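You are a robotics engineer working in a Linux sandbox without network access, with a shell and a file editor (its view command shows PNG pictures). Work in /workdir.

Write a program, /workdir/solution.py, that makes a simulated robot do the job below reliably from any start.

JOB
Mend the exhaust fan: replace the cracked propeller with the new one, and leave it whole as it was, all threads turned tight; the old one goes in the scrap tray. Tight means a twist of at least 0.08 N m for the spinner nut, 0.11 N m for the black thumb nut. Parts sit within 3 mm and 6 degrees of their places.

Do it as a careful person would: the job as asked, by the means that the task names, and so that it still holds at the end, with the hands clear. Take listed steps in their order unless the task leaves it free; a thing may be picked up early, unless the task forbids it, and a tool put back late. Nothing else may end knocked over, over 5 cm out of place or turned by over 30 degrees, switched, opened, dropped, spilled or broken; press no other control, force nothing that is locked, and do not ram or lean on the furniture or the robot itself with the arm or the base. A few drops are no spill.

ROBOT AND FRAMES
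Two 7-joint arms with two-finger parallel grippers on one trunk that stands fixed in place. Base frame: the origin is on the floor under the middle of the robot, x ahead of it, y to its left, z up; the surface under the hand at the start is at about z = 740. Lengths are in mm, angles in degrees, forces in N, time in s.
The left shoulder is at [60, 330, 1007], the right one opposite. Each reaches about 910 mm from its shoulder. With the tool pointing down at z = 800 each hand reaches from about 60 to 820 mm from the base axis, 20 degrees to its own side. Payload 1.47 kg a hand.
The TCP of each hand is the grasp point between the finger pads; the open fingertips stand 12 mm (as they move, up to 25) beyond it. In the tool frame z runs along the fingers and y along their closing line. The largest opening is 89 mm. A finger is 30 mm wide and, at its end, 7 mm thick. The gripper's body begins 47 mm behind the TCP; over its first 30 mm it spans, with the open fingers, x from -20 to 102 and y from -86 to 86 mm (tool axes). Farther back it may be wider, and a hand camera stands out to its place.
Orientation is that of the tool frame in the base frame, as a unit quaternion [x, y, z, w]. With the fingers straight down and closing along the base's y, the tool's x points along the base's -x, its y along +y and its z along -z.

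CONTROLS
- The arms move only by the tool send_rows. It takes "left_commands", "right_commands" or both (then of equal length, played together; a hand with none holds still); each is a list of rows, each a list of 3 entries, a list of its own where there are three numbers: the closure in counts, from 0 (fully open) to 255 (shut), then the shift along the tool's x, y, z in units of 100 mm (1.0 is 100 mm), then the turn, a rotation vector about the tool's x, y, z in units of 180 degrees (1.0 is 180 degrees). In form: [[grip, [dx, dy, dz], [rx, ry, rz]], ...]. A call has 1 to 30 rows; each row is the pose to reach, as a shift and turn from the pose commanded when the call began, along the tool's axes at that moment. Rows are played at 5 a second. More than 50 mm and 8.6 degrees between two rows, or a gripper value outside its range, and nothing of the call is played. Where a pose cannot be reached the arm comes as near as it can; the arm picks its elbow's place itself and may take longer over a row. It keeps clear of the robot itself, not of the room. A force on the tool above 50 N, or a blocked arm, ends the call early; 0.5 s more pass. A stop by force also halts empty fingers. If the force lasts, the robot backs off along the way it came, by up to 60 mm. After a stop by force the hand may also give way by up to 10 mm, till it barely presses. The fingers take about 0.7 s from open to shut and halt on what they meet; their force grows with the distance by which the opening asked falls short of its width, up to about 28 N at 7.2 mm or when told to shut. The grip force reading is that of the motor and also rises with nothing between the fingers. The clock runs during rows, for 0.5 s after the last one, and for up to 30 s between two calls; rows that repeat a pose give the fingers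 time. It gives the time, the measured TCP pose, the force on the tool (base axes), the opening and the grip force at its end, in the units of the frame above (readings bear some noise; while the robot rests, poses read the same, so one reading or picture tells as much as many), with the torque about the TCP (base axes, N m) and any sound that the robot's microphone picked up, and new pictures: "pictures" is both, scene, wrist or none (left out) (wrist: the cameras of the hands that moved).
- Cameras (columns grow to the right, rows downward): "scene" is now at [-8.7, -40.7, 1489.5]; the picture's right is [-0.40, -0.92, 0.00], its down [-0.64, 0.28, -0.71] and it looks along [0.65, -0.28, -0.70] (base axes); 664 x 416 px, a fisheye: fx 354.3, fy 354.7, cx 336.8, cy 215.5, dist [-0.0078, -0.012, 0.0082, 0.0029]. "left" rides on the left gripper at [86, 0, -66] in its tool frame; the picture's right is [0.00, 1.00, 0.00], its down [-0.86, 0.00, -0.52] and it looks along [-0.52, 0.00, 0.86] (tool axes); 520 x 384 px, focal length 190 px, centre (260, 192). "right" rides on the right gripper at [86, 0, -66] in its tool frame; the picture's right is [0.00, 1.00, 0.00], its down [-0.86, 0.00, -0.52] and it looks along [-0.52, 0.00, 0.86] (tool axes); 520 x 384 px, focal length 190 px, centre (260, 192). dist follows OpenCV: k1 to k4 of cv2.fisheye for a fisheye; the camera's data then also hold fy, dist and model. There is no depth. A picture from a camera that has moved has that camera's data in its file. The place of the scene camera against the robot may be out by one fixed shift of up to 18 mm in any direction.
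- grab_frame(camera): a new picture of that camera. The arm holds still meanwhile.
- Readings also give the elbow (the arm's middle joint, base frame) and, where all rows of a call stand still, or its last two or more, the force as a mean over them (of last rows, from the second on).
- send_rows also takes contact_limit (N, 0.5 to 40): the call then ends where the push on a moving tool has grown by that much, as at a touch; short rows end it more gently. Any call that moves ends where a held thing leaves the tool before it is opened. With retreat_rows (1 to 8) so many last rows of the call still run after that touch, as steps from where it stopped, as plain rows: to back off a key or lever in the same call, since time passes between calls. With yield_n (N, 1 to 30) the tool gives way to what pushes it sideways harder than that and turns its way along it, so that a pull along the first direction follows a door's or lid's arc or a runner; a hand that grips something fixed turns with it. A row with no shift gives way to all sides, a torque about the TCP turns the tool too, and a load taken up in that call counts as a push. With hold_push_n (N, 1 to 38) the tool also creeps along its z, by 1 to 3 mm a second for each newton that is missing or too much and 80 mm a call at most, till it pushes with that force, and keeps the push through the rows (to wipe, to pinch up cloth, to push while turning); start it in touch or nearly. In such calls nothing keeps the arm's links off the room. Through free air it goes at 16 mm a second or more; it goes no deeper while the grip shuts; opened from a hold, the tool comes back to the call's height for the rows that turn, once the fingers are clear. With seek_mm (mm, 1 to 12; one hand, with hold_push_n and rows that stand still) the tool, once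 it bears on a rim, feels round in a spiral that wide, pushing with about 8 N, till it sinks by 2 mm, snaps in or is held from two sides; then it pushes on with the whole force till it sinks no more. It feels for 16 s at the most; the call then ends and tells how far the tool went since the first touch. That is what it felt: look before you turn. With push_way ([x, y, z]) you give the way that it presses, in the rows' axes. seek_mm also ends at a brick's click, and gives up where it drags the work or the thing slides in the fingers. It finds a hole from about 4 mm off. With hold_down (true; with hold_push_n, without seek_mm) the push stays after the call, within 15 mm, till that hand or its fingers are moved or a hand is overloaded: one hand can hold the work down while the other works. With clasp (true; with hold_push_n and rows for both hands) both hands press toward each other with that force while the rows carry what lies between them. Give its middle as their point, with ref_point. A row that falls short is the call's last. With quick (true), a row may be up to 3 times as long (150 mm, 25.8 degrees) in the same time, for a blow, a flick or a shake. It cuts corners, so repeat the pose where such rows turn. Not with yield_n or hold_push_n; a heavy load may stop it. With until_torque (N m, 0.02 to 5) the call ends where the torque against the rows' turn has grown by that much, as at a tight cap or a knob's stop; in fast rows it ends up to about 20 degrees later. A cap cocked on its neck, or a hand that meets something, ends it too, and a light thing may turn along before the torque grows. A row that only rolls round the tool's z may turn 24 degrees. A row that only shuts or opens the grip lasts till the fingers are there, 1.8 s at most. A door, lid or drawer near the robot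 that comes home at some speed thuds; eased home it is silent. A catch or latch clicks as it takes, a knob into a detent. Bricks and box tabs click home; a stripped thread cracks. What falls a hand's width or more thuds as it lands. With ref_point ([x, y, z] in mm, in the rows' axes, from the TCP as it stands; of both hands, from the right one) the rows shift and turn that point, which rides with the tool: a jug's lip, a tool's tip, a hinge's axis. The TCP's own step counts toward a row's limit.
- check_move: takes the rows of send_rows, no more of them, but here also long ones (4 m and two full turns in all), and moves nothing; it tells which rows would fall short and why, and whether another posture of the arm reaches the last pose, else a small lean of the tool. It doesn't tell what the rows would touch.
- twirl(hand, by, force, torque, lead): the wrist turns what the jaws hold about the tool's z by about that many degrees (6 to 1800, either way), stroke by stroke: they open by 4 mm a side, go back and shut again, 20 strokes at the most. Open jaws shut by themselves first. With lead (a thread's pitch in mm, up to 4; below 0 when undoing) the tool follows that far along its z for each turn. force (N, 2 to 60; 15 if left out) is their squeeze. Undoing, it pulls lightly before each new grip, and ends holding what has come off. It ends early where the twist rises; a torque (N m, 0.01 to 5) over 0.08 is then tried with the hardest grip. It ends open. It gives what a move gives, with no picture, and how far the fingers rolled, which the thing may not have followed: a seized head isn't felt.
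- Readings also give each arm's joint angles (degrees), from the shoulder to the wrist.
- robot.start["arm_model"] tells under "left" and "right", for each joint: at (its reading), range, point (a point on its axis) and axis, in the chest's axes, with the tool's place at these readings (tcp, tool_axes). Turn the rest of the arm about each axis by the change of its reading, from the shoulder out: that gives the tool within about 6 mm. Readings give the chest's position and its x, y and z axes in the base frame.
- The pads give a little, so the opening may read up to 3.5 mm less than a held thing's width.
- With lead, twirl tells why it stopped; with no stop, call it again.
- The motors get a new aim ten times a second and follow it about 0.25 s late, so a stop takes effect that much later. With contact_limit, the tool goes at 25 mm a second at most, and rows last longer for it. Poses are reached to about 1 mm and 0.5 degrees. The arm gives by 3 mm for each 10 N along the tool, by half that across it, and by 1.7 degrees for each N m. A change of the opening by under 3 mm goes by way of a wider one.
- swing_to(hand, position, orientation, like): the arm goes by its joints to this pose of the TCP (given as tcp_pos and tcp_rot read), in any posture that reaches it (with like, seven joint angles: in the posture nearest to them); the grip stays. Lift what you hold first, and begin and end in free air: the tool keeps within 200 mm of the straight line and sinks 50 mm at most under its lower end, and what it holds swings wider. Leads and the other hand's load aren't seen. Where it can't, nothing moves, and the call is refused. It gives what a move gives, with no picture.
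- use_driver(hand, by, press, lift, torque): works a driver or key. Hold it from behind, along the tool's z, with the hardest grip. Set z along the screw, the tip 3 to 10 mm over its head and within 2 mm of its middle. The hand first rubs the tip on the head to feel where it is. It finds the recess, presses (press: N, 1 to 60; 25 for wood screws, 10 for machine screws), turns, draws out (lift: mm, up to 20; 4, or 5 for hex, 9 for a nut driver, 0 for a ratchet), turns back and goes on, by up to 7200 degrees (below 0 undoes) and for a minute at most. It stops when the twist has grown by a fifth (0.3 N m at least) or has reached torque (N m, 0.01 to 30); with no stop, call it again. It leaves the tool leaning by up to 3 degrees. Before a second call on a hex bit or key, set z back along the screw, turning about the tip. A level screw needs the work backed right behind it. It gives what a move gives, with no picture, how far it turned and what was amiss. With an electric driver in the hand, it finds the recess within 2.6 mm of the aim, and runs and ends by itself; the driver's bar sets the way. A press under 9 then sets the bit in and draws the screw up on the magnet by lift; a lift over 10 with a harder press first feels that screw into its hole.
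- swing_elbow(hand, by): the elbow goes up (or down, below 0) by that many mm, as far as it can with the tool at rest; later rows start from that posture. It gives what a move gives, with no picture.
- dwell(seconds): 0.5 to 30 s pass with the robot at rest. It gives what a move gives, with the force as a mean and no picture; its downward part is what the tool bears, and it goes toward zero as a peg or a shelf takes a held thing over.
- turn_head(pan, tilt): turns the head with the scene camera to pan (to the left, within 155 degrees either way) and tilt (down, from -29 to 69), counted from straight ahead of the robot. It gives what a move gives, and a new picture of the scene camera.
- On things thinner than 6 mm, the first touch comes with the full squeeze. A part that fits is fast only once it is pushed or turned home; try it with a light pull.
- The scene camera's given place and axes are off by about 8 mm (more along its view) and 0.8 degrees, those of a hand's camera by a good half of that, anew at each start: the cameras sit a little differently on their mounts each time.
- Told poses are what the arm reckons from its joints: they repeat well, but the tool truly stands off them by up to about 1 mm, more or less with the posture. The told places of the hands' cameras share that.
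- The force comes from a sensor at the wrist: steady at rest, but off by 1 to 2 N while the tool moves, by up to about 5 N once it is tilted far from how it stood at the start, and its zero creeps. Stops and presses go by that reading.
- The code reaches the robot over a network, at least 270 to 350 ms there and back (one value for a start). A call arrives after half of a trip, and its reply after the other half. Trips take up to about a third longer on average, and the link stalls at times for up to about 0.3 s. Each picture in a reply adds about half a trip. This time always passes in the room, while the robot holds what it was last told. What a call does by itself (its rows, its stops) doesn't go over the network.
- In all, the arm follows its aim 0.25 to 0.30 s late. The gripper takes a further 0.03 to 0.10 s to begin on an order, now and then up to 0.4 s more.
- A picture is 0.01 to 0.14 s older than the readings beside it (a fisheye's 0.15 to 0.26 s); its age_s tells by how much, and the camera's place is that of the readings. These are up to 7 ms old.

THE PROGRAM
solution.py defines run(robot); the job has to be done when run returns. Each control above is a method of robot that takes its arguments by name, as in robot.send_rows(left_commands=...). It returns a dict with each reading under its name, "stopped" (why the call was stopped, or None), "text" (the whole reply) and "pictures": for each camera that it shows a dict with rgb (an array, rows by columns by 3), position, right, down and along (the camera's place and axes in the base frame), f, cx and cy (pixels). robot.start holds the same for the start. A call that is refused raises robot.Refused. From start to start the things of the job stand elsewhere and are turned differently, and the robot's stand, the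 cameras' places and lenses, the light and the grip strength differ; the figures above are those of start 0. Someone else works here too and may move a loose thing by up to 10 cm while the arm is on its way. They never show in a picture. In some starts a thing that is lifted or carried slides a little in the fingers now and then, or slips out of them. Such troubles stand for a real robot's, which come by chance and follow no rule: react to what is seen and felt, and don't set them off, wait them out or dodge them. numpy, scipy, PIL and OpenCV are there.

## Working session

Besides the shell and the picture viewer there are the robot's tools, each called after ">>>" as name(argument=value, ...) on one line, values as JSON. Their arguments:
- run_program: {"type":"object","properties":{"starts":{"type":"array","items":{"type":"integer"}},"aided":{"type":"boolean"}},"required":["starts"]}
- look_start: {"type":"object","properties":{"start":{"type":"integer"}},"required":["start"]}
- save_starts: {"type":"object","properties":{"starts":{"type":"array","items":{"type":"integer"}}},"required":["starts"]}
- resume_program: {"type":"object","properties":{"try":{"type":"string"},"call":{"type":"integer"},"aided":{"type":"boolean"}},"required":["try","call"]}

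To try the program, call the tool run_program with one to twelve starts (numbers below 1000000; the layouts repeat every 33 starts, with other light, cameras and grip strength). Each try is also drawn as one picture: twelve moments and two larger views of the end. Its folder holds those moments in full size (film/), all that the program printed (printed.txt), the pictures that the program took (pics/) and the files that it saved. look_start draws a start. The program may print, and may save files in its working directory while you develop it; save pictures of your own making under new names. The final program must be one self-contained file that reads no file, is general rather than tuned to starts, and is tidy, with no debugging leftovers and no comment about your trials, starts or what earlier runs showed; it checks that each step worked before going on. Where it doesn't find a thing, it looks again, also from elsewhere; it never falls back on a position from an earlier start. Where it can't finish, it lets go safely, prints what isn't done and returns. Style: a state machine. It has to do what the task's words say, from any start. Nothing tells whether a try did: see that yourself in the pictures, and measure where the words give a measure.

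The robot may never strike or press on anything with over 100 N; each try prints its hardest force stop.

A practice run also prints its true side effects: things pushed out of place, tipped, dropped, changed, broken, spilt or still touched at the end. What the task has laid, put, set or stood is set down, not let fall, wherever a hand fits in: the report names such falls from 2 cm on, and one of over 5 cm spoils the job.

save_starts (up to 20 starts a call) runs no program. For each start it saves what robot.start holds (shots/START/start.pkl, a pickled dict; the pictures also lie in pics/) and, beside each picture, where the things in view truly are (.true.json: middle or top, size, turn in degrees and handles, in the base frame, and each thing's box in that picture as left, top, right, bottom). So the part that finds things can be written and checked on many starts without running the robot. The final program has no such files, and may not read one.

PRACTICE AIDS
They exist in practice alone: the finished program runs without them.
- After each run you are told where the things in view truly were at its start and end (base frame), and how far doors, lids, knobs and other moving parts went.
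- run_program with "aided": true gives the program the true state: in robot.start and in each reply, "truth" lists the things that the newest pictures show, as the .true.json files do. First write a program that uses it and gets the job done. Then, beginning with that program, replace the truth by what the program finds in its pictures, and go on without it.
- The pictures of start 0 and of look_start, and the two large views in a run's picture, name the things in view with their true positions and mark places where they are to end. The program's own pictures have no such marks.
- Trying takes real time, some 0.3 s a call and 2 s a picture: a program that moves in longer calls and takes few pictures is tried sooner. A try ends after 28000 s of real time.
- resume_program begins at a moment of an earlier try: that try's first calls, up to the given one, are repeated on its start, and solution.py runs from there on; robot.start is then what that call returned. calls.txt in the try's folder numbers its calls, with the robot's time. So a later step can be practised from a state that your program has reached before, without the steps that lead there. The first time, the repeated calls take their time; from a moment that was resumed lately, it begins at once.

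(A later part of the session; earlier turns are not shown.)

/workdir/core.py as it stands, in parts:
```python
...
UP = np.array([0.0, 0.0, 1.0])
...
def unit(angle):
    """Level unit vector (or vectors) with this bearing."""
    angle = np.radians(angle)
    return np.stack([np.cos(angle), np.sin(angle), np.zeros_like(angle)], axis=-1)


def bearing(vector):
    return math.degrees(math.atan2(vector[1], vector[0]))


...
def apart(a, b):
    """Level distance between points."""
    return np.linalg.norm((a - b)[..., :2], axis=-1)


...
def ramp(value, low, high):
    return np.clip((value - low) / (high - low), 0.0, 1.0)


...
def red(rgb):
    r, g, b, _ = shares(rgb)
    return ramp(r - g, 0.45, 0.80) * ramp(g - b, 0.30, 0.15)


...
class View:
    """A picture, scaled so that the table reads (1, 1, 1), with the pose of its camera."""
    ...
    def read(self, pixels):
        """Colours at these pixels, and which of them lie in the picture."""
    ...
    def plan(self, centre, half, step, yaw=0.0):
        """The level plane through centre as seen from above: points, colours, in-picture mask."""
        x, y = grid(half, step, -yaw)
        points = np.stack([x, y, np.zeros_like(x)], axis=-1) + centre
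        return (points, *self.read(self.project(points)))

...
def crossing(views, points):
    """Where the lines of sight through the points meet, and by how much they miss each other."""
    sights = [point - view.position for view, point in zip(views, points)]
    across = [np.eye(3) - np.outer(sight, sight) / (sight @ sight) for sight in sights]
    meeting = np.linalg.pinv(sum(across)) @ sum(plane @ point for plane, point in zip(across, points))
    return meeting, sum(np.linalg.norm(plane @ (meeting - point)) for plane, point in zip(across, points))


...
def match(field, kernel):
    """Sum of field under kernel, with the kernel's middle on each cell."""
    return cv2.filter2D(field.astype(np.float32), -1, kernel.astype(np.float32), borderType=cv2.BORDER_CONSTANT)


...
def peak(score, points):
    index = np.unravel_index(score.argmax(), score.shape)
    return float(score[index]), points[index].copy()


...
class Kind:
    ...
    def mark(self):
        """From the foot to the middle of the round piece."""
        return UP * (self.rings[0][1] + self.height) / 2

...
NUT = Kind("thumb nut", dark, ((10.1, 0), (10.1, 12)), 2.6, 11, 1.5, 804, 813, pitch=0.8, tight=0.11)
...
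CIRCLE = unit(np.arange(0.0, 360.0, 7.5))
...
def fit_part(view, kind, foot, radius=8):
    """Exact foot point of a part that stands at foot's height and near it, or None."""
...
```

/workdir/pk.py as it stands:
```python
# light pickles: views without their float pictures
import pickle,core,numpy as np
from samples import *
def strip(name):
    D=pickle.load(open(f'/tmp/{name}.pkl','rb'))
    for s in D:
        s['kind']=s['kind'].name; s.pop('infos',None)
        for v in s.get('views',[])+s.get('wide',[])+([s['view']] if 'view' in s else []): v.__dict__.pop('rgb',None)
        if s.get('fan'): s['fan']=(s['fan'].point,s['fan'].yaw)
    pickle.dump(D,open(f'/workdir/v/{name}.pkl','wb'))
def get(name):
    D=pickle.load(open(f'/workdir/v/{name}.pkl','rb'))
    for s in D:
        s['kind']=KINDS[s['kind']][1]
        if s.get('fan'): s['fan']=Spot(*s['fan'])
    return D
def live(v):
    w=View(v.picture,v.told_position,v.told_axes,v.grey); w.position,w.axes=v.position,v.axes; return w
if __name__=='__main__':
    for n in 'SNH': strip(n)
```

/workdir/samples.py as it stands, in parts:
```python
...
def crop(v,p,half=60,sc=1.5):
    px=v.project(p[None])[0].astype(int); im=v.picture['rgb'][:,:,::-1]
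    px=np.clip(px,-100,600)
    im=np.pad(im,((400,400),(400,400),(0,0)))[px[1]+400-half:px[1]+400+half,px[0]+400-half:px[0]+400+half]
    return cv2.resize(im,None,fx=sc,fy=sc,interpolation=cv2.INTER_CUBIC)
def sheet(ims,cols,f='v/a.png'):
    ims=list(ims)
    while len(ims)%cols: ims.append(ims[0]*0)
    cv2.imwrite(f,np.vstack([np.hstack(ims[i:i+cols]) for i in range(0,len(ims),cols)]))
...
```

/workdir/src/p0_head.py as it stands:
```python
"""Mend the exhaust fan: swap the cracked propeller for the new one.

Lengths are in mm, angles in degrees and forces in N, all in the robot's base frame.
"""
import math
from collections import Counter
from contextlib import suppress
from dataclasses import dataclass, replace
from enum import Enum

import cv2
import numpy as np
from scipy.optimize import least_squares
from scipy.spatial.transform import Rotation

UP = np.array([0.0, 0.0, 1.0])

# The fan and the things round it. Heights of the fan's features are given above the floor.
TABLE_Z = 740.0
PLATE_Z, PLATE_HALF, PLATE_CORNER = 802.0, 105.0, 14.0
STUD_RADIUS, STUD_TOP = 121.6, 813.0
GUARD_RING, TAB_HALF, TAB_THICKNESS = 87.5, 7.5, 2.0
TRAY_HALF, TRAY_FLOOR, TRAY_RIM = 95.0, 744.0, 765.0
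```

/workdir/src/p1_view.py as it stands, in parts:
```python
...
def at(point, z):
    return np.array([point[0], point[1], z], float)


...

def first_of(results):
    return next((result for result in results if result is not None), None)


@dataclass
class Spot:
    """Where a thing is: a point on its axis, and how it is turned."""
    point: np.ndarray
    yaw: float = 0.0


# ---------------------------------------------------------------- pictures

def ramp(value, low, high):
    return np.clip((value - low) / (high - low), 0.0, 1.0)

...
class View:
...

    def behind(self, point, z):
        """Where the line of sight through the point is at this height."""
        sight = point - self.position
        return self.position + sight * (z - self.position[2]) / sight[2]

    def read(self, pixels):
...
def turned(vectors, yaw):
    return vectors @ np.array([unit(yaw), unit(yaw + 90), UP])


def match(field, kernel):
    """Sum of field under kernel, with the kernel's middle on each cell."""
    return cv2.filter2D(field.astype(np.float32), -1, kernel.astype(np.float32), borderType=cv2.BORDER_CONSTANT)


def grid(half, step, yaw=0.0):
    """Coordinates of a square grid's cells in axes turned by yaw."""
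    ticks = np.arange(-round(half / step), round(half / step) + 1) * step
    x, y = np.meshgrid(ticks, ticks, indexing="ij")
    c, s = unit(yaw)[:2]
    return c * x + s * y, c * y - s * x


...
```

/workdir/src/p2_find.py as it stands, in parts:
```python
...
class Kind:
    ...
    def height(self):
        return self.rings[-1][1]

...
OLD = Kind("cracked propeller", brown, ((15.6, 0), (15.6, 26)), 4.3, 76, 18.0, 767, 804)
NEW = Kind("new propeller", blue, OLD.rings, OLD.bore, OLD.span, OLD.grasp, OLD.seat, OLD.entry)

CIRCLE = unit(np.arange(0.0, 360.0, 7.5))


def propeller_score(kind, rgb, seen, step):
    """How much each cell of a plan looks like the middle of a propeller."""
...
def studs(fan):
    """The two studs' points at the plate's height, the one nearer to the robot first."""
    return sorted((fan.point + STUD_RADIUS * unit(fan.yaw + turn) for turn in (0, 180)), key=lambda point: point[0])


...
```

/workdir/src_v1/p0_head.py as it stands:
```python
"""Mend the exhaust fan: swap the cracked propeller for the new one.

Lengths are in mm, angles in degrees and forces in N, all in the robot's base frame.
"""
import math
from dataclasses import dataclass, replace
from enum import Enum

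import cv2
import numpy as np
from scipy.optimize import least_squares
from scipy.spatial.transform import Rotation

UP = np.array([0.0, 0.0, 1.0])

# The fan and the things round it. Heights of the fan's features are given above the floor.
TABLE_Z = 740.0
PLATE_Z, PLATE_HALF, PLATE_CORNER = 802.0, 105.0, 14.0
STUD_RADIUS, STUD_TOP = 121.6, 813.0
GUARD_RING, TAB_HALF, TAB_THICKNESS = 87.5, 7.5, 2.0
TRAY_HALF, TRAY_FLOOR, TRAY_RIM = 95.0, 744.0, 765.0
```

View /workdir/v/a.png

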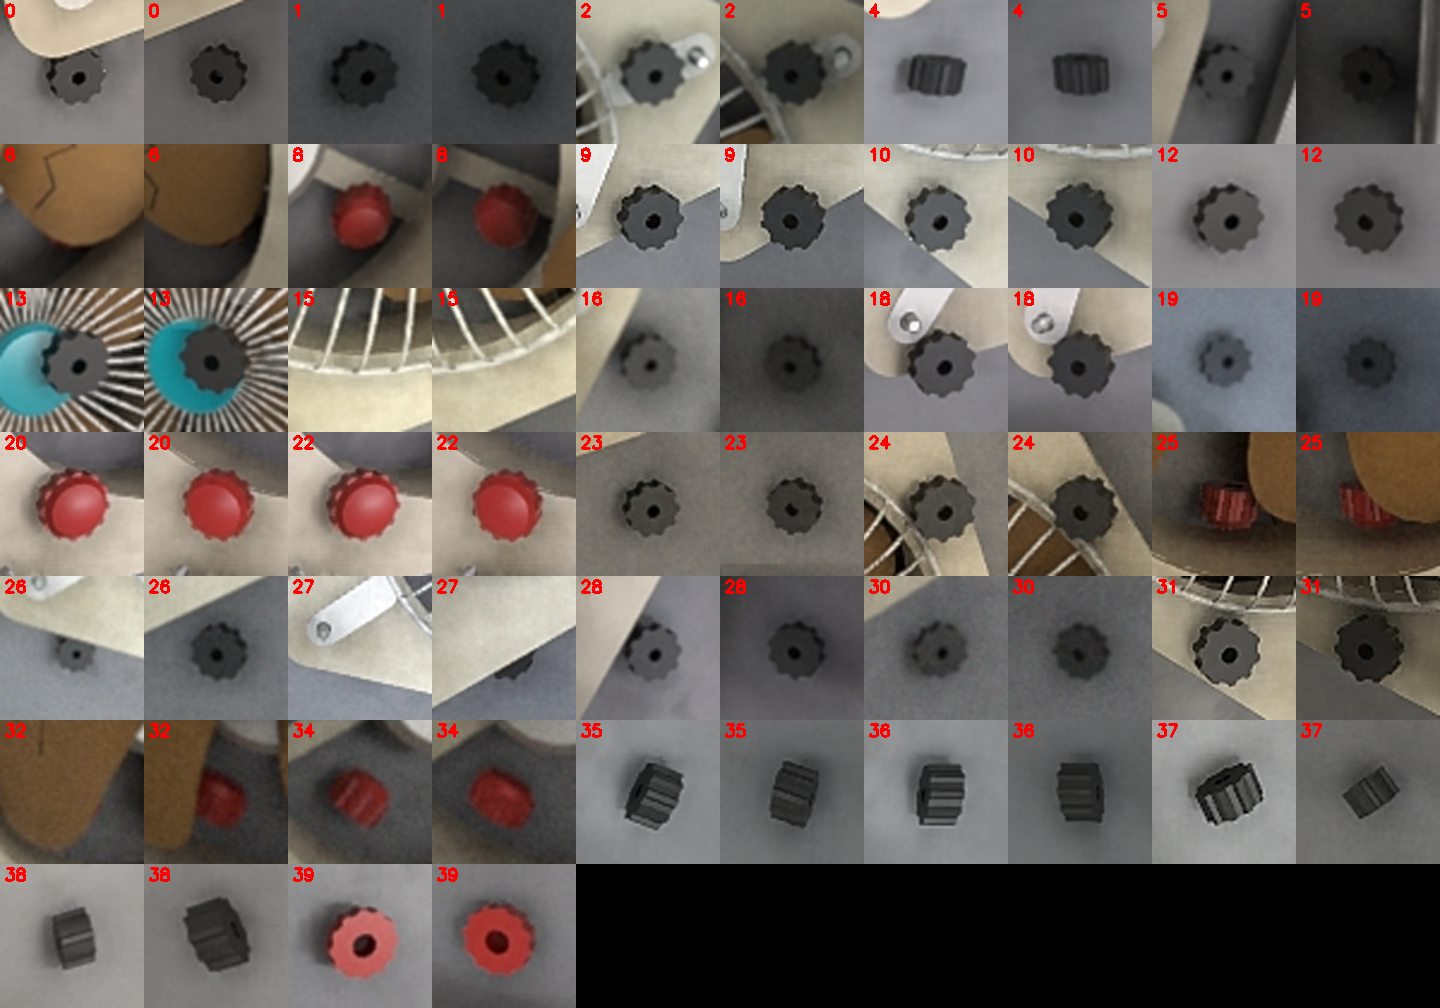

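```bash
cd /workdir; cat > t23.py <<'EOF'
from pk import *
import sys,time
def slanted(tilt,way):
    return math.cos(math.radians(tilt))*UP+math.sin(math.radians(tilt))*unit(way)
def hoop(axis):
    a=np.cross(axis,[0.6,0.8,0.01]); a/=np.linalg.norm(a)
    return CIRCLE[:,:1]*a+CIRCLE[:,1:2]*np.cross(axis,a)
def behind(view,pts,z):
    s=pts-view.position
    return view.position+s*((z-view.position[2])/s[...,2])[...,None]
def stencil(view,kind,middle,axis,step):
    n=round(22/step); H=hoop(axis)
    def shape(rings):
        pts=np.concatenate([middle+r*H+(h-kind.mark[2])*axis for r,h in rings])
        cells=(behind(view,pts,middle[2])-middle)[:,1::-1]/step+n
        return cv2.fillConvexPoly(np.zeros((2*n+1,2*n+1),np.float32),cv2.convexHull(np.round(cells*16).astype(np.int32)),1.0,8,4)
    body=shape([(r-step/2,h) for r,h in kind.rings])
    faces=axis@(view.position-middle)>0
    hole=shape([(2.6 if kind is NUT else 3.6,kind.height*faces)])*(kind is NUT or not faces)
    k=2*round(5/step)+1
    window=cv2.dilate(body,cv2.getStructuringElement(cv2.MORPH_ELLIPSE,(k,k)))
    return body+hole*(HB if kind is NUT else -0.7),window/window.sum()
HB=1.5;CL=1.0
def fit_shape(view,kind,middle,axes,radius,step=0.75):
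    points,rgb,seen=view.plan(middle,radius+22,step)
    level=rgb.mean(axis=-1)
    field=-np.log(np.clip(level,0.1,CL)) if kind is NUT else red(rgb)*np.sqrt(level)
    near=(apart(points,middle)<=radius)*seen
    out=[]
    for axis in axes:
        t,w=stencil(view,kind,middle,axis,step)
        t=t-(t*w).sum(); t/=np.sqrt((t*t*w).sum())
        spread=np.sqrt(np.maximum(match(field**2,w)-match(field,w)**2,0)+0.04**2)
        out.append(peak(match(field,t*w)/spread*near,points))
    return out
def axes_for(kind):
    if kind is NUT: return [UP]+[slanted(90,w) for w in np.arange(0,180,10.)]+[slanted(45,w) for w in np.arange(0,360,30.)]
    return [UP,-UP]+[slanted(t,w) for t in (30,60,90,120,150) for w in np.arange(0,360,15. if t==90 else 30.)]
if __name__=='__main__':
  rng=np.random.default_rng(0)
  for i,s in enumerate(get(sys.argv[1])):
    kind=s['kind']
    if not kind.pitch: continue
    views=[live(v) for v in s['views'][:2]]; A=axes_for(kind); mid=s['p']+rng.uniform(-3,3,3); t0=time.time()
    for it in range(2):
        R=[fit_shape(v,kind,mid,A,8) for v in views]
        sc=np.array([[r[0] for r in rr] for rr in R]); b=sc.sum(0).argmax()
        mid,miss=crossing(views,[rr[b][1] for rr in R])
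    tl=np.array([round(math.degrees(math.acos(a[2]))) for a in A])
    print(i,kind.name[:5],'true',s['truth'].get('tilt'),'->',tl[b],round(bearing(A[b])),np.round(sc[:,b],2),'err',np.round(mid-s['p'],1),'miss %.1f'%miss,{int(t):round(float(sc.mean(0)[tl==t].max()),2) for t in sorted(set(tl))})
EOF
python3 t23.py S
```

```text
0 thumb true 0 -> 0 0 [0.7  0.86] err [-0.2 -0.4 -0.4] miss 0.7 {0: 0.78, 45: 0.69, 90: 0.59}
1 thumb true 180 -> 0 0 [0.82 0.89] err [-0.2 -0.3 -0.9] miss 0.4 {0: 0.85, 45: 0.73, 90: 0.66}
2 thumb true 0 -> 0 0 [0.84 0.91] err [ 0.4  0.1 -1. ] miss 0.0 {0: 0.87, 45: 0.76, 90: 0.69}
4 thumb true 90 -> 90 140 [0.81 0.9 ] err [-0.2  0.6 -1.8] miss 0.0 {0: 0.72, 45: 0.78, 90: 0.85}
5 thumb true 0 -> 90 90 [0.63 0.54] err [ -6.6  -5.5 -37.7] miss 7.0 {0: 0.46, 45: 0.57, 90: 0.59}
6 spinn true 24 -> 90 -30 [0.05 0.  ] err [-19.   -8.6 -20.2] miss 1.9 {0: 0.02, 30: 0.02, 60: 0.02, 90: 0.03, 120: 0.02, 150: 0.02, 180: 0.02}
8 spinn true 24 -> 0 0 [0.91 0.89] err [0.3 1.  1.2] miss 0.7 {0: 0.9, 30: 0.89, 60: 0.89, 90: 0.9, 120: 0.84, 150: 0.81, 180: 0.78}
9 thumb true 180 -> 0 0 [0.81 0.89] err [ 0.4  0.3 -0.3] miss 1.0 {0: 0.85, 45: 0.72, 90: 0.62}
10 thumb true 0 -> 0 0 [0.81 0.91] err [-0.   0.4 -0.6] miss 0.0 {0: 0.86, 45: 0.73, 90: 0.64}
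12 thumb true 180 -> 0 0 [0.75 0.89] err [-0.4  0.1 -0.3] miss 0.0 {0: 0.82, 45: 0.72, 90: 0.64}
13 thumb true 0 -> 0 0 [0.62 0.88] err [ 0.6  0.4 -1. ] miss 0.0 {0: 0.75, 45: 0.68, 90: 0.61}
15 thumb true 90 -> 90 170 [0.02 0.  ] err [-29.6 -12.6 -87.9] miss 11.7 {0: 0.0, 45: 0.0, 90: 0.01}
16 thumb true 0 -> 0 0 [0.6  0.85] err [-1.2  1.4 -3. ] miss 1.3 {0: 0.72, 45: 0.71, 90: 0.66}
18 thumb true 0 -> 0 0 [0.79 0.92] err [-0.6 -0.   0.2] miss 0.0 {0: 0.85, 45: 0.74, 90: 0.67}
19 thumb true 0 -> 0 0 [0.82 0.9 ] err [-0.2  0.5 -2.3] miss 1.0 {0: 0.86, 45: 0.78, 90: 0.66}
20 spinn true 0 -> 0 0 [0.86 0.93] err [-0.7 -0.1  0.7] miss 0.0 {0: 0.9, 30: 0.9, 60: 0.88, 90: 0.87, 120: 0.84, 150: 0.83, 180: 0.79}
22 spinn true 0 -> 0 0 [0.86 0.93] err [-0.2 -0.3  1.7] miss 0.0 {0: 0.89, 30: 0.89, 60: 0.88, 90: 0.87, 120: 0.84, 150: 0.82, 180: 0.78}
23 thumb true 0 -> 0 0 [0.69 0.86] err [-0.3  0.2 -0.3] miss 0.7 {0: 0.77, 45: 0.68, 90: 0.61}
24 thumb true 0 -> 0 0 [0.76 0.84] err [-1.2 -0.1 -1.4] miss 0.0 {0: 0.8, 45: 0.69, 90: 0.61}
25 spinn true 90 -> 90 135 [0.79 0.6 ] err [0.1 0.3 4.3] miss 0.5 {0: 0.61, 30: 0.62, 60: 0.66, 90: 0.7, 120: 0.65, 150: 0.54, 180: 0.49}
26 thumb true 0 -> 0 0 [0.7 0.9] err [-1.1  0.4 -1.5] miss 0.2 {0: 0.8, 45: 0.75, 90: 0.65}
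27 thumb true 0 -> 0 0 [0.   0.54] err [-0.7 -5.  11.1] miss 11.7 {0: 0.27, 45: 0.27, 90: 0.23}
28 thumb true 0 -> 0 0 [0.65 0.83] err [ 0.2 -0.9 -2.2] miss 0.0 {0: 0.74, 45: 0.68, 90: 0.64}
30 thumb true 0 -> 0 0 [0.8  0.91] err [-0.3  0.5 -0.8] miss 0.0 {0: 0.86, 45: 0.78, 90: 0.7}
31 thumb true 0 -> 0 0 [0.7  0.84] err [-0.1  0.4 -0.6] miss 0.0 {0: 0.77, 45: 0.69, 90: 0.59}
32 spinn true 90 -> 90 30 [0.   0.55] err [ -0.6 -18.1  56. ] miss 0.6 {0: 0.23, 30: 0.24, 60: 0.25, 90: 0.28, 120: 0.26, 150: 0.24, 180: 0.19}
34 spinn true 90 -> 90 -60 [0.88 0.91] err [-0.1  0.6  0.9] miss 0.0 {0: 0.8, 30: 0.82, 60: 0.85, 90: 0.9, 120: 0.84, 150: 0.71, 180: 0.69}
35 thumb true 90 -> 90 120 [0.85 0.85] err [ 0.6 -0.3  0.9] miss 0.0 {0: 0.7, 45: 0.76, 90: 0.85}
36 thumb true 90 -> 90 140 [0.84 0.89] err [ 0.   0.4 -0.3] miss 0.6 {0: 0.7, 45: 0.75, 90: 0.86}
37 thumb true 90 -> 90 70 [0.74 0.83] err [ 0.2 -0.6 -1.7] miss 0.0 {0: 0.65, 45: 0.72, 90: 0.79}
38 thumb true 90 -> 90 70 [0.84 0.9 ] err [ 0.3  0.1 -0.3] miss 1.0 {0: 0.74, 45: 0.81, 90: 0.87}
39 spinn true 180 -> 0 0 [0.85 0.93] err [-0.7  1.4  5.1] miss 0.7 {0: 0.89, 30: 0.89, 60: 0.87, 90: 0.85, 120: 0.84, 150: 0.85, 180: 0.85}
```

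```bash
cd /workdir; sed -i 's/else red(rgb)\*np.sqrt(level)/else red(rgb)*(rgb[...,0]-rgb[...,1])/' t23.py; sed -i 's/(HB if kind is NUT else -0.7)/(HB if kind is NUT else -1.0)/' t23.py; python3 t23.py S | grep spinn
cat > t24.py <<'EOF'
from t23 import *
import collections
E=collections.defaultdict(list)
for s in get('H'):
    kind=s['kind']
    if not kind.pitch: continue
    v=live(s['view']); foot=s['foot']
    old=fit_part(v,kind,foot,12)
    mid=foot+kind.mark
    for r in (12,3): sc,mid=fit_shape(v,kind,mid,[UP],r,0.5)[0]
    t=behind(v,s['p'],mid[2])
    key=(s['who'],kind.name[:5],s['lean']>0)
    E[key].append((np.nan if old is None else apart(old,s['p']),apart(mid,s['p']),sc,apart(foot,s['p'])))
for k,e in sorted(E.items()):
    e=np.array(e); print(k,len(e),'old mean/max %.2f %.2f nan%d'%(np.nanmean(e[:,0]),np.nanmax(e[:,0]),np.isnan(e[:,0]).sum()),'new %.2f %.2f'%(e[:,1].mean(),e[:,1].max()),'score min %.2f'%e[:,2].min(),'guess %.2f %.2f'%(e[:,3].mean(),e[:,3].max()))
EOF
python3 t24.py; python3 t23.py N | awk '{print $2,$6}' | sort | uniq -c;  python3 t23.py N | head -30 | cut -c1-170
```

```text
6 spinn true 24 -> 90 -30 [0.02 0.  ] err [-19.   -8.6 -20.2] miss 1.9 {0: 0.01, 30: 0.01, 60: 0.01, 90: 0.01, 120: 0.01, 150: 0.01, 180: 0.01}
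8 spinn true 24 -> 90 90 [0.89 0.85] err [ 0.1  2.7 -0.1] miss 0.0 {0: 0.85, 30: 0.84, 60: 0.85, 90: 0.87, 120: 0.8, 150: 0.7, 180: 0.66}
20 spinn true 0 -> 60 180 [0.83 0.91] err [-2.  -0.4 -0. ] miss 0.7 {0: 0.86, 30: 0.87, 60: 0.87, 90: 0.85, 120: 0.8, 150: 0.78, 180: 0.72}
22 spinn true 0 -> 60 180 [0.83 0.9 ] err [-2.  -0.5  0.5] miss 0.0 {0: 0.86, 30: 0.86, 60: 0.87, 90: 0.85, 120: 0.79, 150: 0.77, 180: 0.71}
25 spinn true 90 -> 90 135 [0.73 0.56] err [0.1 0.4 4.2] miss 0.2 {0: 0.57, 30: 0.57, 60: 0.61, 90: 0.64, 120: 0.61, 150: 0.51, 180: 0.41}
32 spinn true 90 -> 90 15 [0.   0.53] err [  0.  -20.7  53.5] miss 2.6 {0: 0.22, 30: 0.23, 60: 0.24, 90: 0.26, 120: 0.25, 150: 0.23, 180: 0.19}
34 spinn true 90 -> 90 -60 [0.84 0.88] err [-0.1  0.6  0.9] miss 0.0 {0: 0.77, 30: 0.78, 60: 0.82, 90: 0.86, 120: 0.81, 150: 0.64, 180: 0.58}
39 spinn true 180 -> 30 60 [0.82 0.89] err [0.3 2.2 7.7] miss 0.8 {0: 0.85, 30: 0.86, 60: 0.86, 90: 0.84, 120: 0.78, 150: 0.79, 180: 0.79}
('check_hold', 'spinn', np.False_) 11 old mean/max 0.73 1.20 nan0 new 0.85 1.86 score min 0.63 guess 0.65 0.98
('check_hold', 'thumb', np.False_) 14 old mean/max 0.69 1.36 nan0 new 0.67 1.60 score min 0.52 guess 0.57 1.08
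('check_hold', 'thumb', np.True_) 21 old mean/max 7.62 8.89 nan0 new 0.94 2.02 score min 0.61 guess 0.67 1.12
('pick', 'spinn', False) 13 old mean/max 0.58 1.14 nan2 new 14.63 130.93 score min 0.00 guess 12.28 77.84
('pick', 'thumb', np.False_) 14 old mean/max 0.70 1.41 nan0 new 0.66 1.30 score min 0.76 guess 0.65 1.12
('pick', 'thumb', np.True_) 23 old mean/max 0.57 1.13 nan1 new 5.39 110.22 score min 0.00 guess 3.32 64.04
('set_down', 'spinn', np.False_) 11 old mean/max 0.64 1.57 nan0 new 0.84 2.15 score min 0.87 guess 0.93 1.70
('set_down', 'thumb', np.False_) 14 old mean/max 0.61 1.18 nan0 new 0.60 1.42 score min 0.70 guess 0.79 1.21
('set_down', 'thumb', np.True_) 23 old mean/max 0.56 1.51 nan0 new 0.75 1.30 score min 0.77 guess 0.97 2.90
      3 spinn 30
     10 spinn 60
     37 thumb 0
      1 thumb 90
1 spinn true 0 -> 60 180 [0.34 0.  ] err [-41.2 -38.  -48.1] miss 46.1 {0: 0.14, 30: 0.15, 60: 0.17, 90: 0.16, 120: 0.13, 150: 0.13, 180: 0.12}
2 spinn true 0 -> 60 -150 [0.83 0.92] err [-1.6 -1.1  0.1] miss 0.0 {0: 0.87, 30: 0.87, 60: 0.87, 90: 0.85, 120: 0.8, 150: 0.77, 180: 0.72}
4 thumb true 0 -> 0 0 [0.77 0.8 ] err [-0.2  0.4 -0.5] miss 0.4 {0: 0.79, 45: 0.66, 90: 0.61}
5 thumb true 0 -> 0 0 [0.79 0.85] err [-0.5  0.5 -1.3] miss 0.0 {0: 0.82, 45: 0.68, 90: 0.62}
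6 thumb true 0 -> 0 0 [0.78 0.84] err [ 0.7 -0.1 -1.1] miss 0.5 {0: 0.81, 45: 0.68, 90: 0.62}
7 thumb true 0 -> 0 0 [0.78 0.85] err [-0.2 -0.7 -0.7] miss 0.0 {0: 0.82, 45: 0.68, 90: 0.62}
9 spinn true 0 -> 60 -150 [0.86 0.89] err [-1.1 -0.6  1. ] miss 0.0 {0: 0.86, 30: 0.87, 60: 0.88, 90: 0.86, 120: 0.81, 150: 0.74, 180: 0.71}
11 thumb true 0 -> 0 0 [0.82 0.9 ] err [-0.8 -0.6 -0.9] miss 0.0 {0: 0.86, 45: 0.73, 90: 0.67}
12 thumb true 0 -> 0 0 [0.64 0.9 ] err [-0.3  0.6  0. ] miss 0.0 {0: 0.77, 45: 0.71, 90: 0.62}
13 thumb true 0 -> 0 0 [0.66 0.91] err [-0.2  0.8 -0.4] miss 0.4 {0: 0.79, 45: 0.72, 90: 0.64}
14 thumb true 0 -> 0 0 [0.68 0.91] err [-0.6  0.3 -1. ] miss 0.0 {0: 0.8, 45: 0.74, 90: 0.65}
16 spinn true 0 -> 60 150 [0.82 0.87] err [-2.6  0.5  1.4] miss 0.5 {0: 0.83, 30: 0.84, 60: 0.85, 90: 0.83, 120: 0.78, 150: 0.73, 180: 0.69}
19 thumb true 0 -> 0 0 [0.87 0.78] err [-0.7  0.2 -0.7] miss 0.0 {0: 0.83, 45: 0.72, 90: 0.68}
20 thumb true 0 -> 0 0 [0.84 0.86] err [-0.7 -0.7  1.1] miss 0.4 {0: 0.85, 45: 0.71, 90: 0.65}
21 thumb true 0 -> 90 110 [0.   0.72] err [-14.6 -32.6  85.1] miss 11.0 {0: 0.35, 45: 0.34, 90: 0.36}
22 thumb true 0 -> 0 0 [0.83 0.87] err [-0.9  0.2 -1.3] miss 0.5 {0: 0.85, 45: 0.73, 90: 0.65}
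23 thumb true 0 -> 0 0 [0.85 0.86] err [-0.1  1.1 -1.6] miss 0.4 {0: 0.85, 45: 0.71, 90: 0.65}
25 spinn true 0 -> 60 -150 [0.81 0.91] err [-1.2 -1.4 -0.6] miss 0.6 {0: 0.85, 30: 0.86, 60: 0.86, 90: 0.84, 120: 0.8, 150: 0.76, 180: 0.71}
28 thumb true 0 -> 0 0 [0.83 0.86] err [-0.   0.1 -2. ] miss 0.0 {0: 0.84, 45: 0.7, 90: 0.63}
29 thumb true 0 -> 0 0 [0.81 0.85] err [-0.7 -0.3 -1.7] miss 0.0 {0: 0.83, 45: 0.69, 90: 0.63}
30 thumb true 0 -> 0 0 [0.83 0.79] err [ 0.4  0.  -0.2] miss 0.0 {0: 0.81, 45: 0.68, 90: 0.62}
32 spinn true 0 -> 30 -120 [0.84 0.91] err [-0.9 -1.   1.8] miss 0.6 {0: 0.87, 30: 0.88, 60: 0.88, 90: 0.86, 120: 0.81, 150: 0.76, 180: 0.71}
33 spinn true 0 -> 30 -120 [0.83 0.9 ] err [-0.6 -0.6  0.3] miss 0.2 {0: 0.86, 30: 0.86, 60: 0.86, 90: 0.84, 120: 0.81, 150: 0.75, 180: 0.7}
35 thumb true 0 -> 0 0 [0.78 0.84] err [-0.1  0.6 -0.5] miss 1.0 {0: 0.81, 45: 0.68, 90: 0.62}
36 thumb true 0 -> 0 0 [0.77 0.88] err [ 0.6  0.6 -0.7] miss 0.0 {0: 0.82, 45: 0.7, 90: 0.63}
37 thumb true 0 -> 0 0 [0.77 0.85] err [-0.2  0.7 -0.8] miss 0.0 {0: 0.81, 45: 0.68, 90: 0.62}
38 thumb true 0 -> 0 0 [0.78 0.85] err [ 0.7 -0.1  0.6] miss 0.0 {0: 0.82, 45: 0.68, 90: 0.62}
40 spinn true 0 -> 60 150 [0.86 0.86] err [-0.9  0.6  1.1] miss 0.7 {0: 0.84, 30: 0.84, 60: 0.86, 90: 0.84, 120: 0.78, 150: 0.77, 180: 0.73}
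42 thumb true 0 -> 0 0 [0.79 0.9 ] err [-0.  -0.6 -1.7] miss 0.0 {0: 0.84, 45: 0.74, 90: 0.66}
43 thumb true 0 -> 0 0 [0.63 0.84] err [ 0.6 -0.1 -0.3] miss 0.3 {0: 0.74, 45: 0.65, 90: 0.59}
```

```bash
cd /workdir; cat > t25.py <<'EOF'
from t23 import *
S=get('S'); ims=[]
def both(v,p,half=22,sc=5):
    v=live(v); im=crop(v,p,half,sc)
    w=View(dict(v.picture,rgb=np.repeat((red(v.rgb)*255).astype(np.uint8)[...,None],3,2)),v.told_position,v.told_axes,v.grey); w.position,w.axes=v.position,v.axes
    return np.vstack([im,crop(w,p,half,sc)])
for i in (39,34):
    for v in S[i]['views']: ims.append(both(v,S[i]['p']))
for i in (8,20):
    for v in S[i]['views']: ims.append(both(v,S[i]['p']))
sheet(ims,6)
EOF
python3 t25.py
```

```text
(no output)
```

View /workdir/v/a.png

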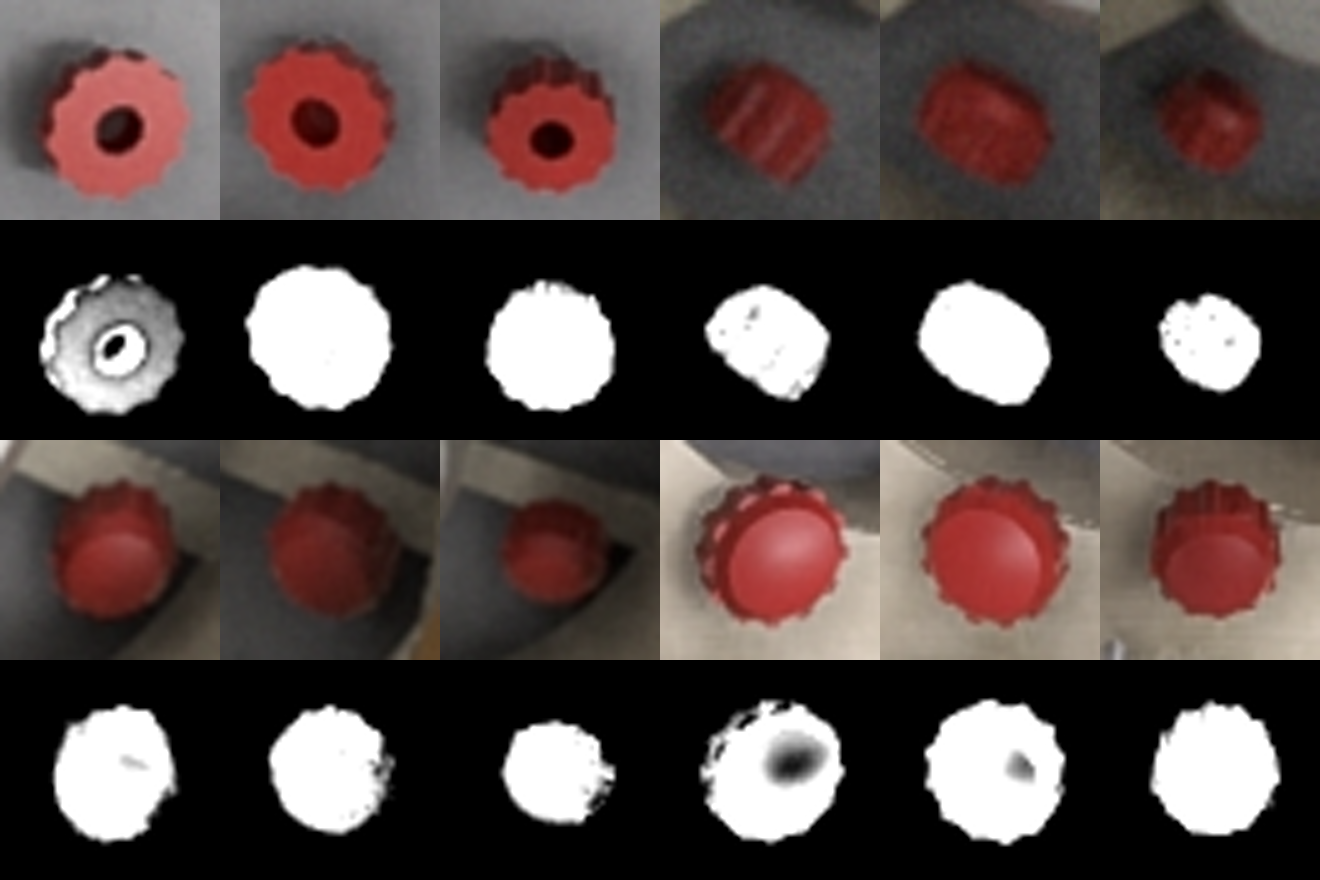

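```bash
cd /workdir; python3 - <<'EOF'
s=open('t23.py').read()
s=s.replace("else red(rgb)*(rgb[...,0]-rgb[...,1])","else redfield(rgb,step)")
s=s.replace("HB=1.5;CL=1.0","""HB=1.5;CL=1.0
def disc(d): 
    k=2*round(d/2)+1; return cv2.getStructuringElement(cv2.MORPH_ELLIPSE,(k,k))
def redfield(rgb,step):
    m=red(rgb); cl=lambda f: cv2.morphologyEx(f,cv2.MORPH_CLOSE,disc(12/step))
    return cl(m)*ramp(rgb[...,0]/(cl(m*rgb[...,0])+0.01),0.5,0.75)""")
s=s.replace("for t in (30,60,90,120,150) for w in np.arange(0,360,15. if t==90 else 30.)","for t in (45,90,135) for w in np.arange(0,360,15.)")
s=s.replace("for v in s['views'][:2]]","for v in s['views'][:int(sys.argv[2])]]")
s=s.replace("if not kind.pitch: continue","if not kind.pitch or (len(sys.argv)>3 and kind is NUT): continue")
s=s.replace("    print(i,kind.name[:5]","    opp=sc.mean(0)[np.argmin([a@A[b] for a in A])]\n    print(i,'opp %.2f'%opp,kind.name[:5]")
open('t23.py','w').write(s)
EOF
python3 t23.py S 2 s; python3 t23.py S 3 s;  python3 t23.py N 2 s
```

```text
6 opp 0.05 spinn true 24 -> 90 165 [0.08 0.01] err [-12.4  -4.4  -0.2] miss 2.8 {0: 0.04, 45: 0.04, 90: 0.05, 135: 0.04, 180: 0.04}
8 opp 0.83 spinn true 24 -> 45 180 [0.93 0.91] err [-0.9  1.1  1.4] miss 0.7 {0: 0.92, 45: 0.92, 90: 0.9, 135: 0.83, 180: 0.77}
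20 opp 0.77 spinn true 0 -> 0 0 [0.92 0.95] err [-0.1 -0.1  0.3] miss 0.0 {0: 0.93, 45: 0.92, 90: 0.88, 135: 0.85, 180: 0.77}
22 opp 0.75 spinn true 0 -> 0 0 [0.91 0.94] err [-0.1 -0.3  1.4] miss 0.0 {0: 0.93, 45: 0.92, 90: 0.88, 135: 0.84, 180: 0.75}
25 opp 0.70 spinn true 90 -> 90 135 [0.82 0.61] err [0.6 0.2 4.4] miss 0.7 {0: 0.64, 45: 0.64, 90: 0.72, 135: 0.61, 180: 0.48}
32 opp 0.27 spinn true 90 -> 90 30 [0.   0.57] err [  1.4 -20.6  53.3] miss 2.0 {0: 0.24, 45: 0.24, 90: 0.28, 135: 0.25, 180: 0.19}
34 opp 0.88 spinn true 90 -> 90 -60 [0.9  0.93] err [0.2 0.2 0.9] miss 0.3 {0: 0.81, 45: 0.83, 90: 0.91, 135: 0.76, 180: 0.66}
39 opp 0.83 spinn true 180 -> 180 -180 [0.85 0.95] err [-0.4  1.1  0.7] miss 1.5 {0: 0.83, 45: 0.84, 90: 0.76, 135: 0.82, 180: 0.9}
6 opp 0.02 spinn true 24 -> 90 -30 [0.06 0.01 0.  ] err [ 0.2 -9.5 53.2] miss 42.4 {0: 0.02, 45: 0.02, 90: 0.02, 135: 0.02, 180: 0.02}
8 opp 0.85 spinn true 24 -> 45 150 [0.93 0.91 0.93] err [-1.1  1.1  0.4] miss 1.5 {0: 0.92, 45: 0.92, 90: 0.88, 135: 0.85, 180: 0.78}
20 opp 0.77 spinn true 0 -> 0 0 [0.92 0.95 0.94] err [-0.1 -0.1  0.3] miss 0.0 {0: 0.94, 45: 0.92, 90: 0.9, 135: 0.84, 180: 0.77}
22 opp 0.76 spinn true 0 -> 0 0 [0.91 0.94 0.93] err [-0.   0.   0.9] miss 0.0 {0: 0.93, 45: 0.92, 90: 0.9, 135: 0.83, 180: 0.76}
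25 opp 0.67 spinn true 90 -> 90 75 [0.77 0.63 0.76] err [0.9 1.9 0.8] miss 2.2 {0: 0.65, 45: 0.66, 90: 0.72, 135: 0.61, 180: 0.49}
32 opp 0.25 spinn true 90 -> 90 90 [0.   0.56 0.25] err [ -0.1 -12.1  38.2] miss 17.2 {0: 0.26, 45: 0.26, 90: 0.27, 135: 0.25, 180: 0.19}
34 opp 0.87 spinn true 90 -> 90 -60 [0.89 0.92 0.9 ] err [-0.1  0.5  0.1] miss 0.0 {0: 0.83, 45: 0.85, 90: 0.91, 135: 0.8, 180: 0.68}
39 opp 0.84 spinn true 180 -> 180 -180 [0.85 0.94 0.94] err [-0.4  1.1  0.5] miss 1.5 {0: 0.84, 45: 0.84, 90: 0.79, 135: 0.82, 180: 0.91}
1 opp 0.08 spinn true 0 -> 45 -165 [0.26 0.  ] err [-39.6 -37.8 -45.1] miss 46.2 {0: 0.1, 45: 0.13, 90: 0.1, 135: 0.09, 180: 0.08}
2 opp 0.78 spinn true 0 -> 0 0 [0.93 0.95] err [-0.2  0.   1.3] miss 0.0 {0: 0.94, 45: 0.93, 90: 0.89, 135: 0.85, 180: 0.78}
9 opp 0.75 spinn true 0 -> 0 0 [0.91 0.94] err [-0.1 -0.1  0.3] miss 0.0 {0: 0.92, 45: 0.92, 90: 0.89, 135: 0.84, 180: 0.75}
16 opp 0.73 spinn true 0 -> 0 0 [0.89 0.92] err [-1.  -0.1  2.3] miss 0.0 {0: 0.91, 45: 0.9, 90: 0.88, 135: 0.81, 180: 0.73}
25 opp 0.76 spinn true 0 -> 0 0 [0.91 0.95] err [ 0.6 -0.5  1. ] miss 0.7 {0: 0.93, 45: 0.92, 90: 0.88, 135: 0.84, 180: 0.76}
32 opp 0.78 spinn true 0 -> 0 0 [0.94 0.95] err [-0.4  0.1  1.1] miss 0.0 {0: 0.95, 45: 0.93, 90: 0.88, 135: 0.85, 180: 0.78}
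33 opp 0.79 spinn true 0 -> 0 0 [0.95 0.95] err [-0.2  0.1  0.1] miss 0.0 {0: 0.95, 45: 0.93, 90: 0.88, 135: 0.86, 180: 0.79}
40 opp 0.77 spinn true 0 -> 0 0 [0.93 0.94] err [ 0.2 -0.  -0.1] miss 0.2 {0: 0.93, 45: 0.92, 90: 0.89, 135: 0.85, 180: 0.77}
45 opp 0.77 spinn true 0 -> 0 0 [0.93 0.94] err [-0.3  0.1  0.7] miss 1.0 {0: 0.93, 45: 0.93, 90: 0.88, 135: 0.85, 180: 0.77}
51 opp 0.77 spinn true 0 -> 0 0 [0.93 0.94] err [0.  0.3 1.5] miss 1.0 {0: 0.93, 45: 0.92, 90: 0.88, 135: 0.84, 180: 0.77}
58 opp 0.76 spinn true 0 -> 0 0 [0.93 0.94] err [ 0.5 -0.4  1. ] miss 0.6 {0: 0.93, 45: 0.92, 90: 0.88, 135: 0.84, 180: 0.76}
65 opp 0.77 spinn true 0 -> 0 0 [0.93 0.94] err [-0.  -0.1  2.2] miss 0.6 {0: 0.93, 45: 0.93, 90: 0.89, 135: 0.85, 180: 0.77}
72 opp 0.79 spinn true 0 -> 0 0 [0.93 0.95] err [ 0.4 -0.3  1.4] miss 0.0 {0: 0.94, 45: 0.93, 90: 0.88, 135: 0.85, 180: 0.79}
```

```bash
cd /workdir; cat > t26.py <<'EOF'
from t23 import *
S=get('S'); ims=[]
for i in (7,33,21,40,42,43,14,11,17):
    for v in S[i]['views'][:2]:
        im=crop(v,S[i]['p'],115,1.0); cv2.putText(im,str(i),(4,16),0,0.55,(0,0,255),2); ims.append(im)
sheet(ims,6)
EOF
python3 t26.py
```

```text
(no output)
```

View /workdir/v/a.png

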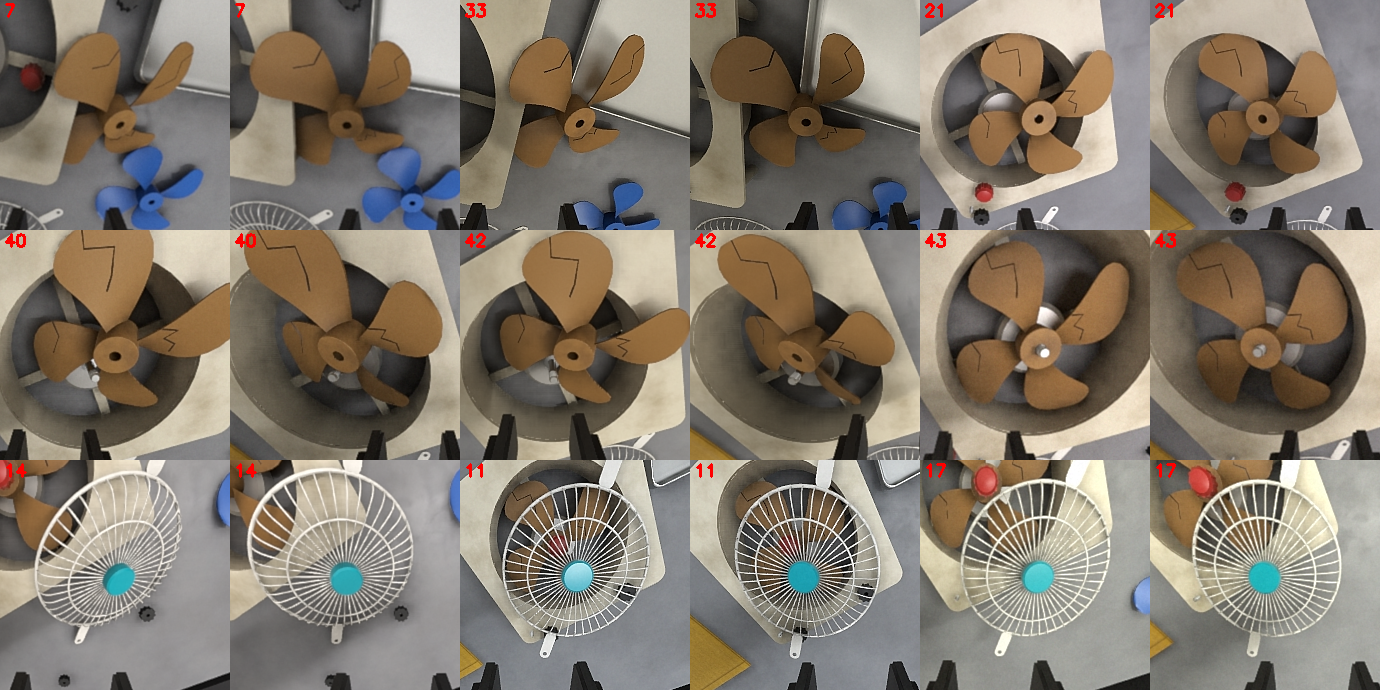

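```bash
cd /workdir; cp -r src src_v2; python3 - <<'EOF'
import re
s=open('src/p1_view.py').read()
s=s.replace('''def first_of(results):''','''def tilted(tilt, way):
    """The direction that lies so far off the upright, toward this bearing."""
    return math.cos(math.radians(tilt)) * UP + math.sin(math.radians(tilt)) * unit(way)


CIRCLE = unit(np.arange(0.0, 360.0, 7.5))


def hoop(axis):
    """Unit vectors all round an axis."""
    across = np.cross(axis, UP if abs(axis[2]) < 0.99 else unit(0.0))
    return CIRCLE[:, :2] @ np.array([across, np.cross(axis, across)]) / np.linalg.norm(across)


def first_of(results):''')
s=s.replace('''@dataclass
class Spot:
    """Where a thing is: a point on its axis, and how it is turned."""
    point: np.ndarray
    yaw: float = 0.0
''','''@dataclass
class Spot:
    """Where a thing is: a point on its axis, how it is turned, and where its axis points."""
    point: np.ndarray
    yaw: float = 0.0
    axis: np.ndarray = field(default_factory=UP.copy)

    @property
    def upright(self):
        return self.axis[2] > 0.99
''')
s=s.replace('''    def behind(self, point, z):
        """Where the line of sight through the point is at this height."""
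        sight = point - self.position
        return self.position + sight * (z - self.position[2]) / sight[2]
''','''    def behind(self, points, z):
        """Where the lines of sight through the points are at this height."""
        sights = points - self.position
        return self.position + sights * (z - self.position[2]) / sights[..., 2:]
''')
s=s.replace('''def match(field, kernel):
    """Sum of field under kernel, with the kernel's middle on each cell."""
    return cv2.filter2D(field.astype(np.float32), -1, kernel.astype(np.float32), borderType=cv2.BORDER_CONSTANT)
''','''def match(values, kernel):
    """Sum of the values under kernel, with the kernel's middle on each cell."""
    return cv2.filter2D(values.astype(np.float32), -1, kernel.astype(np.float32), borderType=cv2.BORDER_CONSTANT)


def likeness(values, pattern, window):
    """Correlation of the values with a pattern, inside the window, with their middle on each cell."""
    window = window / window.sum()
    pattern = pattern - (pattern * window).sum()
    variance = np.maximum(match(values ** 2, window) - match(values, window) ** 2, 0) + 0.0016
    return match(values, pattern * window) / np.sqrt(variance * (pattern ** 2 * window).sum())


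def disc(cells):
    return cv2.getStructuringElement(cv2.MORPH_ELLIPSE, (2 * round(cells) + 1,) * 2)
''')
open('src/p1_view.py','w').write(s)
s=open('src/p0_head.py').read()
s=s.replace("import dataclass, replace","import dataclass, field, replace")
open('src/p0_head.py','w').write(s)
s=open('src/p2_find.py').read()
s=s.replace('''CIRCLE = unit(np.arange(0.0, 360.0, 7.5))


''','\n',1).replace("OLD.entry)\n\n\n\n","OLD.entry)\n\n\n")
s=re.sub(r'\bfield\b','values',s)
open('src/p2_find.py','w').write(s)
EOF
python3 build.py; sed -i "s/if s.get('fan'): s\['fan'\]=Spot(\*s\['fan'\])/if s.get('fan'): s['fan']=Spot(*s['fan'])/" pk.py
cat > t27.py <<'EOF'
from pk import *
def rough(view,kind,guess,radius,fn):
    step=1.5; middle=guess+kind.mark
    points,rgb,seen=view.plan(middle,radius+30,step)
    return points,fn(kind,rgb,seen,step)*(apart(points,guess)<=radius)
def sc2(kind,rgb,seen,step):
    radius = kind.width / 2
    x, y = grid(radius + 13, step)
    distance, sector = np.hypot(x, y), np.floor(np.degrees(np.arctan2(y, x)) / 45) % 8
    f = (-2 * np.log(rgb.mean(axis=-1) + 0.05)).astype(np.float32)
    d = (distance < radius - 2.5) / (distance < radius - 2.5).sum()
    rims = [(distance > radius + 4) & (distance < radius + 9) & (sector == index) for index in range(8)]
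    around = np.max([match(f, rim / rim.sum()) for rim in rims], axis=0)
    return (match(f, d) - around) * ramp(match(kind.colour(rgb) * seen, d), 0.3, 0.6)
if __name__=='__main__':
  for i,s in enumerate(get('S')):
    kind=s['kind']
    if kind is not NUT or not s['wide']: continue
    line=''
    for fn in (knob_score,sc2):
      for v in s['wide']:
        v=live(v); g=at(s['p']+[15,-10,0],740)
        pts,sc=rough(v,kind,g,190,fn)
        t=v.behind(s['p'],746); near=apart(pts,t)<12
        others=sum(apart(pts,v.behind(at(q,810),746))<25 for q in studs(s['fan']))>0
        sib=[x for x in S_ALL if x['run']==s['run'] and x['kind'] is NUT and x is not s] if 0 else []
        line+=' %.2f/%.2f'%((sc*near).max(),(sc*~near*~others*(apart(pts,t)>25)).max())
      line+='  |'
    print(i,s['truth']['tilt'],round(s['p'][2]),line)
EOF
python3 t27.py
```

```text
0 0 746  1.31/0.56 1.12/0.42 0.90/0.79  | 1.51/0.79 1.33/0.67 1.11/0.72  |
1 180 746  0.67/0.50 1.53/0.42 1.68/0.52  | 1.12/0.62 1.64/0.53 1.65/0.51  |
2 0 810  1.53/0.47 1.65/0.33 1.13/0.34  | 1.43/0.74 1.21/0.37 0.88/0.37  |
4 90 750  1.68/0.17 1.01/0.76 1.53/0.32  | 1.78/0.56 1.12/0.68 1.64/0.54  |
5 0 746  0.03/0.49 0.35/0.53 0.19/0.70  | 0.05/0.39 0.39/0.63 0.16/0.83  |
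9 180 808  1.62/0.23 1.40/0.26 0.90/0.21  | 1.17/0.70 1.35/1.02 0.66/0.55  |
10 0 808  1.04/1.62 1.17/0.29 1.07/0.98  | 0.90/1.06 1.10/0.52 1.09/0.96  |
12 180 746  1.66/0.74 1.57/0.69 1.44/0.76  | 1.52/0.69 1.58/0.47 1.42/0.57  |
13 0 838  0.92/0.52 0.75/0.48 0.42/0.44  | 0.50/0.57 0.60/0.59 0.54/0.82  |
15 90 750  0.05/0.28 -0.00/0.24 -0.00/0.27  | 0.01/0.59 -0.00/0.66 -0.00/0.38  |
16 0 746  0.72/0.38 1.06/0.34 0.72/0.24  | 0.81/0.44 1.22/1.13 0.94/0.86  |
18 0 808  1.58/0.34 1.29/0.19 0.68/0.27  | 1.27/0.45 1.11/0.53 0.50/0.69  |
19 0 746  0.90/0.51 1.61/0.53 1.34/0.29  | 0.92/0.58 1.59/1.21 1.32/0.65  |
23 0 746  1.12/0.21 1.20/0.57 0.77/0.26  | 1.28/0.41 1.31/0.65 1.09/0.30  |
24 0 808  0.81/0.48 1.08/0.36 0.65/0.38  | 1.03/0.55 1.20/0.50 0.63/0.44  |
26 0 746  1.27/0.26 0.91/0.57 0.88/0.39  | 1.39/0.68 1.13/0.85 0.97/0.70  |
27 0 746  -0.00/0.24 1.22/0.54 -0.00/0.32  | -0.00/0.66 0.85/0.88 -0.00/0.61  |
28 0 746  0.85/0.51 1.04/0.38 1.07/0.61  | 0.94/0.61 1.09/0.73 1.18/0.88  |
30 0 746  1.17/0.27 1.30/0.59 0.77/0.33  | 1.19/0.38 1.36/0.57 0.83/0.37  |
31 0 808  1.18/1.67 1.46/1.70 0.92/1.24  | 0.73/1.64 1.48/1.62 1.03/1.41  |
```

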